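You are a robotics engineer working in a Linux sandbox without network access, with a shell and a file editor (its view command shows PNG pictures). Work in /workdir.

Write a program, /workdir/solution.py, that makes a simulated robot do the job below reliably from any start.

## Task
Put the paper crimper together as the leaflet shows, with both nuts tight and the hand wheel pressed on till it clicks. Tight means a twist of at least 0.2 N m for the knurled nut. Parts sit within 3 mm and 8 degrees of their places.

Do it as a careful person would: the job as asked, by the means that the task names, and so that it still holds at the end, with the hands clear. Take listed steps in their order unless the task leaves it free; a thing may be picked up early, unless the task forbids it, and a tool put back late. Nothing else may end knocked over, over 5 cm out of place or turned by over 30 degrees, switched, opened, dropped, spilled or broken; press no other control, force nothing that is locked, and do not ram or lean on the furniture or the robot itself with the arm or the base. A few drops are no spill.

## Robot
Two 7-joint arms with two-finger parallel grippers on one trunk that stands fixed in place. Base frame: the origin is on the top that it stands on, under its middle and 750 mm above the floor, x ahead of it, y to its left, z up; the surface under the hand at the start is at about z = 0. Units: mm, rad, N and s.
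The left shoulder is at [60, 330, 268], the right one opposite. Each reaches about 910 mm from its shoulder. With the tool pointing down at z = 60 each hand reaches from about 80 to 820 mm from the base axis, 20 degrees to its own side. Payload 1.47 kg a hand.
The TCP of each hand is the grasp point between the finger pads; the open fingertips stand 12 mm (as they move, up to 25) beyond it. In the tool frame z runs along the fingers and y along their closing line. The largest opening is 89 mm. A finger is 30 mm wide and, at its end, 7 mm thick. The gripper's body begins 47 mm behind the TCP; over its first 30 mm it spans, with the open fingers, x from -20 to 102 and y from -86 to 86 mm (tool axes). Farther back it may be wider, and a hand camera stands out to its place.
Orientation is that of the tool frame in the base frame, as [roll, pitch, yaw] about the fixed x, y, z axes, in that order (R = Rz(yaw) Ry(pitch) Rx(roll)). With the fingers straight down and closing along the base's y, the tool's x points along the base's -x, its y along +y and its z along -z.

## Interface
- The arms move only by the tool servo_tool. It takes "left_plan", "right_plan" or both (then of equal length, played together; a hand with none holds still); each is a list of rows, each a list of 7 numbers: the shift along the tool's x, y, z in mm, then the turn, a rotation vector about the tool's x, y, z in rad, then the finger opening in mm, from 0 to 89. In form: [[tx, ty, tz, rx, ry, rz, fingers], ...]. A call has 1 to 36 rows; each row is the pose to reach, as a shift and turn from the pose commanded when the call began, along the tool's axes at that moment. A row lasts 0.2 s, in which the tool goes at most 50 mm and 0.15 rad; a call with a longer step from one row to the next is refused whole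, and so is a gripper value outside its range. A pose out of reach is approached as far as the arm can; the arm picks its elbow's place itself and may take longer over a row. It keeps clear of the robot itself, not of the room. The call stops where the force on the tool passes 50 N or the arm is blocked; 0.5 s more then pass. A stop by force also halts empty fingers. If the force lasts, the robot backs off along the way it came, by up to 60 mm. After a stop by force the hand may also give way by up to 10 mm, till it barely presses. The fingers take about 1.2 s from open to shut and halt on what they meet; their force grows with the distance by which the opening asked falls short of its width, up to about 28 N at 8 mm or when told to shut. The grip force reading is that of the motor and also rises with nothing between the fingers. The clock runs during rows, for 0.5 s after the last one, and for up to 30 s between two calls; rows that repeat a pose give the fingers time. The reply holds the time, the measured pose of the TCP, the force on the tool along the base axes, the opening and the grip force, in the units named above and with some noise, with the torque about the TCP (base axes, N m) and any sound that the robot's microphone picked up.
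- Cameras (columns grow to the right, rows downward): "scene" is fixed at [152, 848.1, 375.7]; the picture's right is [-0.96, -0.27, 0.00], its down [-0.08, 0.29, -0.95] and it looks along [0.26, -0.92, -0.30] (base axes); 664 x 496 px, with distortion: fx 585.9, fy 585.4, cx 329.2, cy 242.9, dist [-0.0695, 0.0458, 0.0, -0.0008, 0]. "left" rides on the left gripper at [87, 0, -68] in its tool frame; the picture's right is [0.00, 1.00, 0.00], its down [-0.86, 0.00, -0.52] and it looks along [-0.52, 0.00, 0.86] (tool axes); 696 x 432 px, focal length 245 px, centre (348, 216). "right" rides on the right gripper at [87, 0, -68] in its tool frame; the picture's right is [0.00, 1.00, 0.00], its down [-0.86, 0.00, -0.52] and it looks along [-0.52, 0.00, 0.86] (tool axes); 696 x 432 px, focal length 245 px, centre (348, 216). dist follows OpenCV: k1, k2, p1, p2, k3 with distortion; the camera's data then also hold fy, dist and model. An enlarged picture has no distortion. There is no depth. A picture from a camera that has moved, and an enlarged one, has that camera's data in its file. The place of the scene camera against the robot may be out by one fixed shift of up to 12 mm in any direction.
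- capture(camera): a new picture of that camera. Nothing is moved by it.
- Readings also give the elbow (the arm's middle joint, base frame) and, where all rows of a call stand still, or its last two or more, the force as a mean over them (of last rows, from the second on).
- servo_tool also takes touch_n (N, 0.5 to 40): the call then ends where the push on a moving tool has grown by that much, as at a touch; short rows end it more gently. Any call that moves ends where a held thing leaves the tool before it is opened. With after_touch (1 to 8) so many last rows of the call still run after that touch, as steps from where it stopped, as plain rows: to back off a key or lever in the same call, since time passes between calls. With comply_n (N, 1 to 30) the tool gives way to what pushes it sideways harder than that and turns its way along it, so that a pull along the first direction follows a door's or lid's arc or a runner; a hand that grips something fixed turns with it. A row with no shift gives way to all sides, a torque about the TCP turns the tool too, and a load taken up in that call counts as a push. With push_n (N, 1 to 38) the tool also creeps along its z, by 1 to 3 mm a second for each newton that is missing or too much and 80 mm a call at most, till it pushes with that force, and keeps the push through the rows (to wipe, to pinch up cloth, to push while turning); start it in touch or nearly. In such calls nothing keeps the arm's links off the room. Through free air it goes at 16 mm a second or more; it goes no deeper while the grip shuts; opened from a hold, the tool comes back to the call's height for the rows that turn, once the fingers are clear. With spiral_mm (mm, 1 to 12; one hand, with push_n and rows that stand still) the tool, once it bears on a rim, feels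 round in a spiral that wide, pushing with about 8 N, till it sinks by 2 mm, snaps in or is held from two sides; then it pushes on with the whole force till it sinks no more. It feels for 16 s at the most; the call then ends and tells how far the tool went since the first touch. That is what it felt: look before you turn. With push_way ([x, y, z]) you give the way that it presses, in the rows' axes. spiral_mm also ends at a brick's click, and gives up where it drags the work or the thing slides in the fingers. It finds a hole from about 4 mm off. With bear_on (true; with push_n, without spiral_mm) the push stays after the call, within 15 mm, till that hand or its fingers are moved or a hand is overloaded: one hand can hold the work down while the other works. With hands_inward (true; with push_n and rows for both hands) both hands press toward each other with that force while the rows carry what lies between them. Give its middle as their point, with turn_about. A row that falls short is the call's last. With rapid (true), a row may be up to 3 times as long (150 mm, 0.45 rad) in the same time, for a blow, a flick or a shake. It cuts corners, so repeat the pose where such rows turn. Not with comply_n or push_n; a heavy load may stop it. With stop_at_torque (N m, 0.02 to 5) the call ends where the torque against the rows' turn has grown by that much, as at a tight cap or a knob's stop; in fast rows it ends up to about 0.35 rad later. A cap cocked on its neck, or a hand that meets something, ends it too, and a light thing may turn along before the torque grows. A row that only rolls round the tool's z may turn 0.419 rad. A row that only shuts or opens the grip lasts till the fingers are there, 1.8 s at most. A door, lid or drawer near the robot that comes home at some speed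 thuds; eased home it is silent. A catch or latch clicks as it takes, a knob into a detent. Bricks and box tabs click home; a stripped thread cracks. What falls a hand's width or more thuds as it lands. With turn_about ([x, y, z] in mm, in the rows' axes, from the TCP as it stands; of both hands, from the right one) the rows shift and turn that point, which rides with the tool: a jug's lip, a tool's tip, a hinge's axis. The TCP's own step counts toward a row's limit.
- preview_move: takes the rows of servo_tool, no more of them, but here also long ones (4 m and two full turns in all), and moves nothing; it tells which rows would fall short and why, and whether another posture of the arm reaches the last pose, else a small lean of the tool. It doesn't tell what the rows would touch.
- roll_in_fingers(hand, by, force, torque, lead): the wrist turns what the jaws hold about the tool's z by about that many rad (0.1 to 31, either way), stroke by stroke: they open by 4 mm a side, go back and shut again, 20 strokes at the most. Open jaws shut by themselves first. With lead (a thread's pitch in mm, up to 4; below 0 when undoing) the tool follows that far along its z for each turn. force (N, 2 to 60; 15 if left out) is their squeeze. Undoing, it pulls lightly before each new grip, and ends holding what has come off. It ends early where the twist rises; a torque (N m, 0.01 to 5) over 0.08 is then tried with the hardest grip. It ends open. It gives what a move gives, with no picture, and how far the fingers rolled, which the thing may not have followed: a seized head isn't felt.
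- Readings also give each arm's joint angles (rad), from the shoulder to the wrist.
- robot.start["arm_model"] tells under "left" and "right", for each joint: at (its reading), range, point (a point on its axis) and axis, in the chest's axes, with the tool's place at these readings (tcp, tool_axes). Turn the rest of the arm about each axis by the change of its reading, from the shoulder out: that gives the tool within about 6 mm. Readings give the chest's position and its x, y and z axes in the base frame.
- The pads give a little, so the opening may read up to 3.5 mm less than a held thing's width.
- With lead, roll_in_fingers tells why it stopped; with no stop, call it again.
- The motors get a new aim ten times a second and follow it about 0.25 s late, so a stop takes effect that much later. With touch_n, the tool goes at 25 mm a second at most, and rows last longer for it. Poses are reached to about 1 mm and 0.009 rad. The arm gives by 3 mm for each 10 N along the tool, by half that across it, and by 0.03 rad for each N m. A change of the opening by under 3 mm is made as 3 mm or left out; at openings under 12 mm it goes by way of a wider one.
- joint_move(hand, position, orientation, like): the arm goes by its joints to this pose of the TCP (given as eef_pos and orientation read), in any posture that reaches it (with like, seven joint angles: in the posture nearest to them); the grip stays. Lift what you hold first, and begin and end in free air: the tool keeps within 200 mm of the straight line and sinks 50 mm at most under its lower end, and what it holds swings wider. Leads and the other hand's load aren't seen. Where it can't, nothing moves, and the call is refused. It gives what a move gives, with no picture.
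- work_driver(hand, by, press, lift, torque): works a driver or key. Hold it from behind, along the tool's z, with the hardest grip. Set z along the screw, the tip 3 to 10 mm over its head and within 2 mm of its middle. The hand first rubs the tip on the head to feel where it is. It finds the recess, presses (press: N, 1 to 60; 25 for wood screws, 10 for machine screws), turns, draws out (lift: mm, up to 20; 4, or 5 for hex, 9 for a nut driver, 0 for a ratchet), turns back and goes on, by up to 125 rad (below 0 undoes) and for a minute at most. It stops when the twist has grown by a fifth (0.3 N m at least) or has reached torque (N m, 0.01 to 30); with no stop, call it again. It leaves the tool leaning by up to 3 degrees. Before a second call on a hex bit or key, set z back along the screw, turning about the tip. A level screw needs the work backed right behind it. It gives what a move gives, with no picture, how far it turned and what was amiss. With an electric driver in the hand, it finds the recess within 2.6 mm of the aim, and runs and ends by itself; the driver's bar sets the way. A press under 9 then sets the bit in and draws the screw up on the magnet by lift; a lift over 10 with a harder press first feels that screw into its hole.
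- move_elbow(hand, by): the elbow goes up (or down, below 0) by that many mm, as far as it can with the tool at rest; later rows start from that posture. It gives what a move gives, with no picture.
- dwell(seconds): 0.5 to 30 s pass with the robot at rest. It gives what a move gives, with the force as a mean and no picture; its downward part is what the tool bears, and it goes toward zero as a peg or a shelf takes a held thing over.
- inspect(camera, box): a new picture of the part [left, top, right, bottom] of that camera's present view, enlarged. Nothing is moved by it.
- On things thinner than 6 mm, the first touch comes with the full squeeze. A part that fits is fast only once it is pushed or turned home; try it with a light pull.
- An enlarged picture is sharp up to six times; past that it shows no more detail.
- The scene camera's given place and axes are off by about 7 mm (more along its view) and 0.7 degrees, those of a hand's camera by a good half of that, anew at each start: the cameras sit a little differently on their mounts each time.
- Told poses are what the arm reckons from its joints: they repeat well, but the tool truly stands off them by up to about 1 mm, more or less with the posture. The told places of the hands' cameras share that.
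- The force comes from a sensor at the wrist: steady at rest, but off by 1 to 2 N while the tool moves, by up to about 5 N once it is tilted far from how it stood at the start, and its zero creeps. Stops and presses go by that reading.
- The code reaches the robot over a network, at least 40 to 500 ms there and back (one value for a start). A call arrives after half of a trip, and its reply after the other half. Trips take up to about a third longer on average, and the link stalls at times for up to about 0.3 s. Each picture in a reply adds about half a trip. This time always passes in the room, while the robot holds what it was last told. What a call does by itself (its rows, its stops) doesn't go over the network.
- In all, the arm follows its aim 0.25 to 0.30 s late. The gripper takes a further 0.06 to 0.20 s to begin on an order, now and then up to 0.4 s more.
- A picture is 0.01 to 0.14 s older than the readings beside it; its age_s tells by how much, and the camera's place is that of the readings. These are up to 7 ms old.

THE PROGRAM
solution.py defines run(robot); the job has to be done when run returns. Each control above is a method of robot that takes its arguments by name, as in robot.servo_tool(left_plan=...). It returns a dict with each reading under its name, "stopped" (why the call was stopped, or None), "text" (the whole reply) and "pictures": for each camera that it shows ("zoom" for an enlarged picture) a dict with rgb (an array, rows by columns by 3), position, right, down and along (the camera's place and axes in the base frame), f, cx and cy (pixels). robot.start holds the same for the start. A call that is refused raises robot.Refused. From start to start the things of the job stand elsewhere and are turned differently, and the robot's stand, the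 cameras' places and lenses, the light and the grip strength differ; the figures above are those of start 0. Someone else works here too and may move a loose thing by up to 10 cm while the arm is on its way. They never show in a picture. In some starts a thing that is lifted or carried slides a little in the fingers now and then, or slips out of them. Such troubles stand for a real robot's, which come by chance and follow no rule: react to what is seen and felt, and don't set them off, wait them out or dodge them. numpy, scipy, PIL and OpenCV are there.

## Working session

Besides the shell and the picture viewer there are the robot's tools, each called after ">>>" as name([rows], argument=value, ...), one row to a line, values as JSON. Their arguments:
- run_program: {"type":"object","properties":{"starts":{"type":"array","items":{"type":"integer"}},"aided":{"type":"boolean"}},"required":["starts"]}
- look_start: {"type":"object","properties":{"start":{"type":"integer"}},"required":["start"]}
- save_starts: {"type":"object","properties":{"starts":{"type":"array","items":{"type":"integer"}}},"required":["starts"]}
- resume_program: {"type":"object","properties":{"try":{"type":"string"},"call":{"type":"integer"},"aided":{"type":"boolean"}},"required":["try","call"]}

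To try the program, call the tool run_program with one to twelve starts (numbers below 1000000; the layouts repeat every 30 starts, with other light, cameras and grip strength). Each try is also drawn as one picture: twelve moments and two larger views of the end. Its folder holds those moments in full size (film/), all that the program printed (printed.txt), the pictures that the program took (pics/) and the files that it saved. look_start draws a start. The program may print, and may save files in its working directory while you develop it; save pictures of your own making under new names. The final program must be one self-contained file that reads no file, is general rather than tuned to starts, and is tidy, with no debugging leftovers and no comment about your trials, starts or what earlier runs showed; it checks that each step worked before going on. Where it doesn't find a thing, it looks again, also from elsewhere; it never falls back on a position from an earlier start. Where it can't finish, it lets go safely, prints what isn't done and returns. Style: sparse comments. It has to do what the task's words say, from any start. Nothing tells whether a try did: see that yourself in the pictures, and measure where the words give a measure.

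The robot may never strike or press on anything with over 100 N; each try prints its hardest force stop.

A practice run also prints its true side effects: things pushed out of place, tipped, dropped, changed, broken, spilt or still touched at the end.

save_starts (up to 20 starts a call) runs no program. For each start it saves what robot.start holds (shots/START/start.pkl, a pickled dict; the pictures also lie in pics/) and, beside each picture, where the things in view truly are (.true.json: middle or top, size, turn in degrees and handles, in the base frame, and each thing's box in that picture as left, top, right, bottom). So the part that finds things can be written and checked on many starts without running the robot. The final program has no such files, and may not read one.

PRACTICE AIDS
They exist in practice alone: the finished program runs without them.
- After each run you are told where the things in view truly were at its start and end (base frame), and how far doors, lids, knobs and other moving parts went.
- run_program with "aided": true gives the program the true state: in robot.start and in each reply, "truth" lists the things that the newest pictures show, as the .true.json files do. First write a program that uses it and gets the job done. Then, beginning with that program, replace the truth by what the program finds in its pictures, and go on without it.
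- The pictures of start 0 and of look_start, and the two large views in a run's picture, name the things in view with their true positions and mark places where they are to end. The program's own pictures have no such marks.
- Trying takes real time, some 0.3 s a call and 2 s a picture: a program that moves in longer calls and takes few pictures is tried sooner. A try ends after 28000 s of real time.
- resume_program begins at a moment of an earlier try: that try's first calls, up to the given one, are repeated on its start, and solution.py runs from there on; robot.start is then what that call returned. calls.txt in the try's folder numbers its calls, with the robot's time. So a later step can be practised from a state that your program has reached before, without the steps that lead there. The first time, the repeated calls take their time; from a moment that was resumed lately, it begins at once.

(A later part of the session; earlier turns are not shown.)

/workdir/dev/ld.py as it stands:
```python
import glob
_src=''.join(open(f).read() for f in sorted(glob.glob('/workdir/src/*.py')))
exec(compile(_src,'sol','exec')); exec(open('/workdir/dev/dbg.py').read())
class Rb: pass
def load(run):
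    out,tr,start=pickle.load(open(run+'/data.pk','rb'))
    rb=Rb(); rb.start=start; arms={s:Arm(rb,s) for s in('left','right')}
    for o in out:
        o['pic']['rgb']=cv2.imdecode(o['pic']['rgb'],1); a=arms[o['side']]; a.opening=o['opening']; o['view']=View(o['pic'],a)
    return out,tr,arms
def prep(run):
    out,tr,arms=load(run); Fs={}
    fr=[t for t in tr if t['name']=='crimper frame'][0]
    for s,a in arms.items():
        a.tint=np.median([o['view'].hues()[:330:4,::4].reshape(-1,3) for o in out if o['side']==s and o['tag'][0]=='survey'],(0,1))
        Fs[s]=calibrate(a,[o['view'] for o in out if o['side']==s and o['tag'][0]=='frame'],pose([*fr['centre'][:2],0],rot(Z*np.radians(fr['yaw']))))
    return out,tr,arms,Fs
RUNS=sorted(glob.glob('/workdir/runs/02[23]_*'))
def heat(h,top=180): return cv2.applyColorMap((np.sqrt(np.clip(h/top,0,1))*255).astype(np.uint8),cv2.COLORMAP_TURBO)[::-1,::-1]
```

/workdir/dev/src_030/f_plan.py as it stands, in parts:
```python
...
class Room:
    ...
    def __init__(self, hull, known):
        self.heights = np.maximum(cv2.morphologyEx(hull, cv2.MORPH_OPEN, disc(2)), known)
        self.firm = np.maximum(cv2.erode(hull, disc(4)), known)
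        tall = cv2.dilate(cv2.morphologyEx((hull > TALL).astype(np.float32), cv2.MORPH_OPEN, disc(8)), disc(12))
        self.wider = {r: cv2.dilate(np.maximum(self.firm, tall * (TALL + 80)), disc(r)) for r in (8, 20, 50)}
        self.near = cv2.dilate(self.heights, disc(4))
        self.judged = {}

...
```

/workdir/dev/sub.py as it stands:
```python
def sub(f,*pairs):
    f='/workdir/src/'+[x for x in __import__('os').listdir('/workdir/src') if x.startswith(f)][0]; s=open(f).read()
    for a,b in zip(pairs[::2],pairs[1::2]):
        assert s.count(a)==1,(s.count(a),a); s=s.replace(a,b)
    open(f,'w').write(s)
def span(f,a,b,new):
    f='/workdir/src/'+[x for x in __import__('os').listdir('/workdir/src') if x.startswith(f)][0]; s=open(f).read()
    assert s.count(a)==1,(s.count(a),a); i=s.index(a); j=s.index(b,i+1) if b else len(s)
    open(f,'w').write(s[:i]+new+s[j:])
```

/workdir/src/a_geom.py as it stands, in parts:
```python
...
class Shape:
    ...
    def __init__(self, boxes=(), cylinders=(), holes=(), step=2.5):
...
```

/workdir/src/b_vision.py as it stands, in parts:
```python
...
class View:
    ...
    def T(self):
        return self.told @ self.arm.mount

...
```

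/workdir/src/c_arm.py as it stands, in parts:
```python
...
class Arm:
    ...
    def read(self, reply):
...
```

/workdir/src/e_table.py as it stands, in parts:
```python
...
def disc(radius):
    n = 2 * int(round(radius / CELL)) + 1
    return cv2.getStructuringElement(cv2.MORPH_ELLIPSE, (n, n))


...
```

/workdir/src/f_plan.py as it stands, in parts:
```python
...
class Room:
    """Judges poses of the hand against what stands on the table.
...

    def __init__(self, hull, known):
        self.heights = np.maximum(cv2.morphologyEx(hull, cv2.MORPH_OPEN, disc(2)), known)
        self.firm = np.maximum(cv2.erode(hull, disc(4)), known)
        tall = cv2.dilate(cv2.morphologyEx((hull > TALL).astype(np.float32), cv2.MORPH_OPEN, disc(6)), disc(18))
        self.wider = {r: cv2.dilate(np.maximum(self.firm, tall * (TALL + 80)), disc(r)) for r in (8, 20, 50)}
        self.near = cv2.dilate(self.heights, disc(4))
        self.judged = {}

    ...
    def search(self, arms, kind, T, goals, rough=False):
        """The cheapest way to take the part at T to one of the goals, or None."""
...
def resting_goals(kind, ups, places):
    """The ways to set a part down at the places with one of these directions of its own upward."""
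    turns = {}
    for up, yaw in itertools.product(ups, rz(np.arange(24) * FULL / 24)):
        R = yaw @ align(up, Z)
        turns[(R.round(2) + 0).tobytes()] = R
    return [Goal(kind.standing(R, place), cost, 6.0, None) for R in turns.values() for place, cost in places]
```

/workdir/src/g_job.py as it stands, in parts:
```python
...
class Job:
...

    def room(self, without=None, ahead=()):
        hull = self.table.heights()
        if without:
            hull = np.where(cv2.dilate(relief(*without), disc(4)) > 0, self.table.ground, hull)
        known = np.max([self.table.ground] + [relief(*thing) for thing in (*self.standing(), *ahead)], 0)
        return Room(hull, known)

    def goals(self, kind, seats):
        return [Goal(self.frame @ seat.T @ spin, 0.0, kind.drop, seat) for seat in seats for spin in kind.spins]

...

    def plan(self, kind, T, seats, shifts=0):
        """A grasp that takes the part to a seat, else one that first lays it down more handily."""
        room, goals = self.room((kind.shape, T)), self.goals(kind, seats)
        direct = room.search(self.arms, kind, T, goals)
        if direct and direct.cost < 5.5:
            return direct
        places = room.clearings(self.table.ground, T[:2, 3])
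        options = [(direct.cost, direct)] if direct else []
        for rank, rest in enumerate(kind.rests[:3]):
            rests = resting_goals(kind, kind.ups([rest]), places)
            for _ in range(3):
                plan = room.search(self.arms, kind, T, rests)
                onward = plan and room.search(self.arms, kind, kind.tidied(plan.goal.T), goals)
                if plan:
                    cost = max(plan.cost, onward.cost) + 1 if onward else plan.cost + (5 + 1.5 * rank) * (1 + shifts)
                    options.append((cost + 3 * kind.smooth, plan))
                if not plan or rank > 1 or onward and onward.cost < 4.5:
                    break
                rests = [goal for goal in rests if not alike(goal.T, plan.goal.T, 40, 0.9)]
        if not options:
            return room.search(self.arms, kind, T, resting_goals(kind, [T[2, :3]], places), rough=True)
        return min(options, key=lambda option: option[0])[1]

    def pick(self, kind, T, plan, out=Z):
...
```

View /tmp/t9.png

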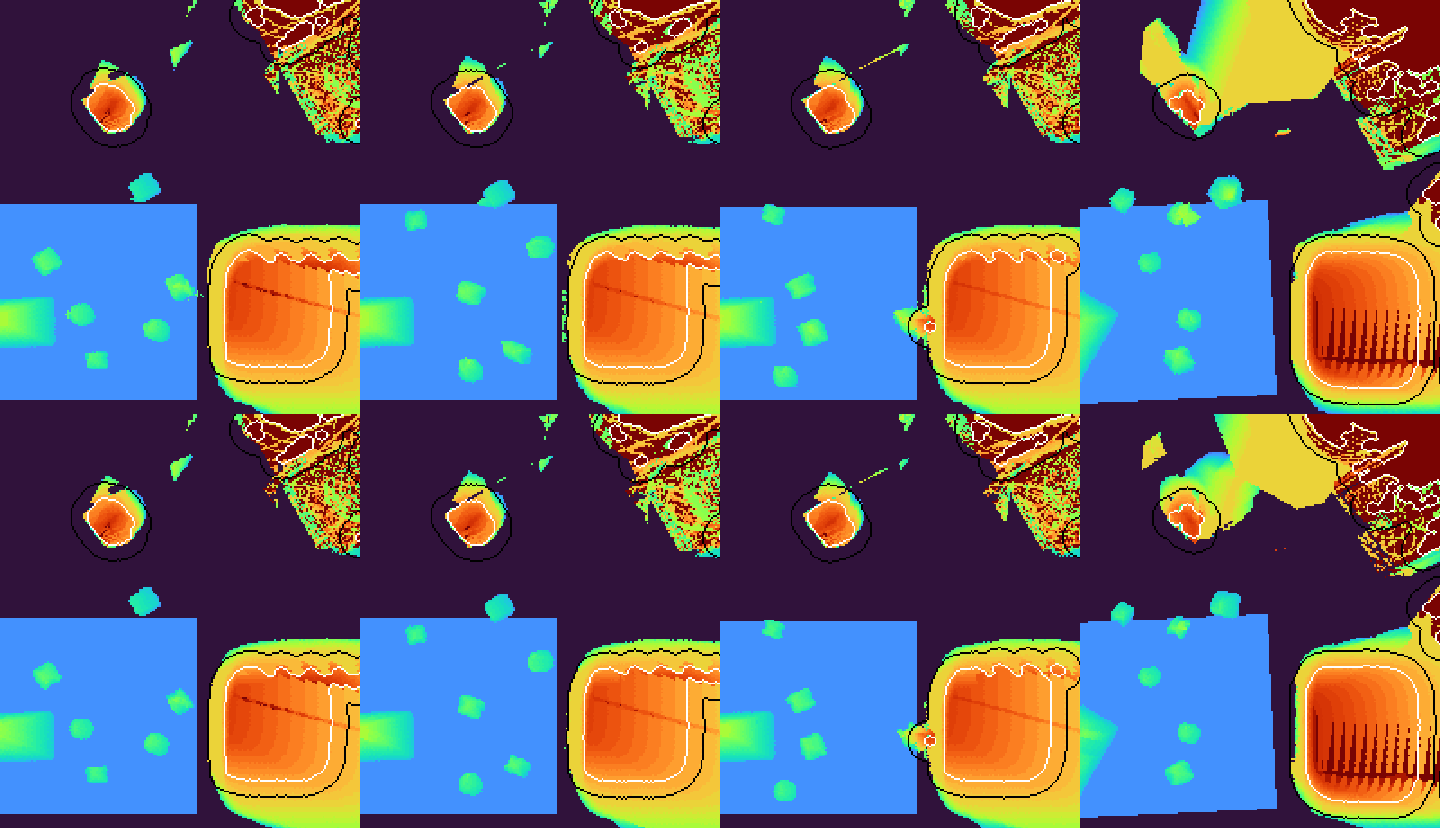

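```bash
cd /workdir && python - <<'EOF'
exec(open('/workdir/dev/sub.py').read())
sub('f','cv2.MORPH_OPEN, disc(6)), disc(18))','cv2.MORPH_OPEN, disc(8)), disc(12))')
EOF
export OMP_NUM_THREADS=1; (timeout 560 python dev/plantest.py 0 2 > /tmp/p0.txt 2>&1 &) ; timeout 560 python dev/plantest.py 1 2 > /tmp/p1.txt 2>&1; sleep 15; cat /tmp/p0.txt /tmp/p1.txt | grep -E 'end|NONE|ROUGH|c[5-9]\.|c1[0-9]|Error|Trace|\[3[89].*t90|-4[0-9][0-9]\.0\]' | cut -c1-200
```

```text
30 end -1 1.1
  pre [214.0, -420.0] t0 s0.74 | r c2.8 w26 g13 53>53 at[ 318. -326.   22.] 1.7s | r c1.6 w20 g13 8>8 drop0 0.5s
  knu [417.0, -299.0] t180 s0.58 | r c4.1 w26 g13 23>22 at[ 320. -326.   18.] 3.8s | r c5.0 w26 g13 60>30 at[ 321. -327.   22.] 6.3s | r c3.1 w26 g13 52>37 drop0 0.9s
31 end -1 1.0
  bea [388.0, -380.0] t90 s0.75 | r c2.6 w26 g13 8>7 at[ 422. -236.   10.] 0.7s | r c3.8 w26 g13 30>60 at[ 422. -236.   13.] 2.1s | r c3.7 w20 g13 30>60 drop0 0.3s
  knu [354.0, -426.0] t0 s0.61 | r c1.4 w26 g13 8>7 drop0 1.6s
35 end 1 1.6
  bea [391.0, -381.0] t90 s0.69 | r c3.0 w26 g13 8>7 at[ 342. -312.   19.] 0.8s | r c3.6 w26 g13 30>60 at[ 342. -312.   22.] 3.6s | r c2.5 w20 g13 0>0 drop48 0.6s
  pre [280.0, -418.0] t0 s0.74 | r c2.8 w20 g13 23>23 drop1 0.5s
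40 end -1 0.9
  bea [380.0, -309.0] t90 s0.63 | r c2.0 w26 g13 15>15 at[ 396. -106.   13.] 1.3s | l c4.4 w20 g13 30>60 drop0 0.4s
43 end -1 1.0
  bea [391.0, -209.0] t90 s0.61 | r c3.5 w26 g13 38>52 at[ 332. -248.   22.] 3.5s | r c3.8 w20 g13 30>60 drop3 0.3s
  pre [210.0, -431.0] t0 s0.63 | r c4.4 w26 g13 53>53 at[ 328. -254.   22.] 1.7s | r c1.4 w20 g13 8>7 drop0 0.7s
50 end 1 1.1
  pre [242.0, -431.0] t0 s0.74 | ROUGH r c5.4 w32 g13 60>60 at[ 320. -350.   22.] 1.8s | r c1.5 w20 g13 8>8 drop0 0.5s
  knu [383.0, -152.0] t90 s0.62 | r c3.1 w26 g13 30>60 drop0 0.6s
37 end 1 1.3
  pre [321.0, -114.0] t90 s0.81 | r c5.4 w26 g7 53>38 at[ 320. -208.   22.] 2.8s | r c3.5 w20 g13 60>30 drop1 0.3s
  knu [387.0, -398.0] t90 s0.61 | r c1.8 w26 g13 7>7 at[ 320. -228.   22.] 2.1s | r c3.7 w26 g13 30>60 drop0 0.4s
34 end -1 1.4
  bea [381.0, -276.0] t90 s0.69 | r c1.7 w26 g13 0>0 at[ 420. -254.   10.] 2.4s | r c3.8 w26 g13 30>60 at[ 258. -300.   22.] 3.2s | r c3.1 w20 g13 23>23 drop23 1.0s
  knu [268.0, -423.0] t0 s0.65 | r c2.5 w26 g13 52>52 drop0 2.0s
36 end 1 1.0
  bea [384.0, -375.0] t90 s0.64 | r c2.3 w26 g13 0>0 at[ 342. -196.   19.] 1.1s | r c3.4 w26 g13 30>60 at[ 342. -196.   22.] 3.4s | r c2.5 w20 g13 0>0 drop48 1.0s
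  knu [325.0, -420.0] t0 s0.32 | r c2.4 w26 g13 52>0 drop0 0.7s
41 end 1 1.3
  bea [388.0, -382.0] t90 s0.66 | r c2.2 w26 g13 0>0 at[ 334. -170.   19.] 1.0s | r c3.4 w26 g13 30>60 at[ 334. -170.   22.] 3.8s | r c2.4 w20 g13 15>15 drop26 0.9s
48 end -1 1.0
  bea [391.0, -420.0] t90 s0.81 | r c1.5 w20 g13 0>0 at[ 338. -246.   22.] 0.6s | r c3.3 w20 g13 30>60 drop0 0.3s
52 end -1 0.9
  bea [391.0, -413.0] t90 s0.74 | r c1.7 w26 g13 15>15 at[ 278. -238.   19.] 1.0s | r c3.4 w26 g13 38>52 at[ 278. -238.   22.] 3.0s | r c2.4 w20 g13 15>15 drop26 1.0s
  pre [317.0, -417.0] t0 s0.72 | r c3.2 w20 g13 15>15 drop0 0.3s
```

```bash
cd /workdir && python - <<'EOF'
exec(open('/workdir/dev/sub.py').read())
sub('f','def __init__(self, hull, known):','def __init__(self, hull, known, berth):','disc(8)), disc(12))','disc(8)), disc(berth))')
sub('g','def room(self, without=None, ahead=()):','def room(self, without=None, ahead=(), berth=12):','return Room(hull, known)','return Room(hull, known, berth)',
'''    def plan(self, kind, T, seats, shifts=0):''','''    def plan(self, kind, T, seats, shifts=0, berth=12):''',
'room, goals = self.room((kind.shape, T)), self.goals(kind, seats)','room, goals = self.room((kind.shape, T), berth=berth), self.goals(kind, seats)',
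'''        if not options:
            return room.search(self.arms, kind, T, resting_goals(kind, [T[2, :3]], places), rough=True)
        return min(options, key=lambda option: option[0])[1]
''','''        if options:
            return min(options, key=lambda option: option[0])[1]
        plan = room.search(self.arms, kind, T, resting_goals(kind, [T[2, :3]], places), rough=True)
        return self.plan(kind, T, seats, shifts, berth - 5) if plan is None and berth > 5 else plan
''')
EOF
dev/mk
```

```text
(no output)
```

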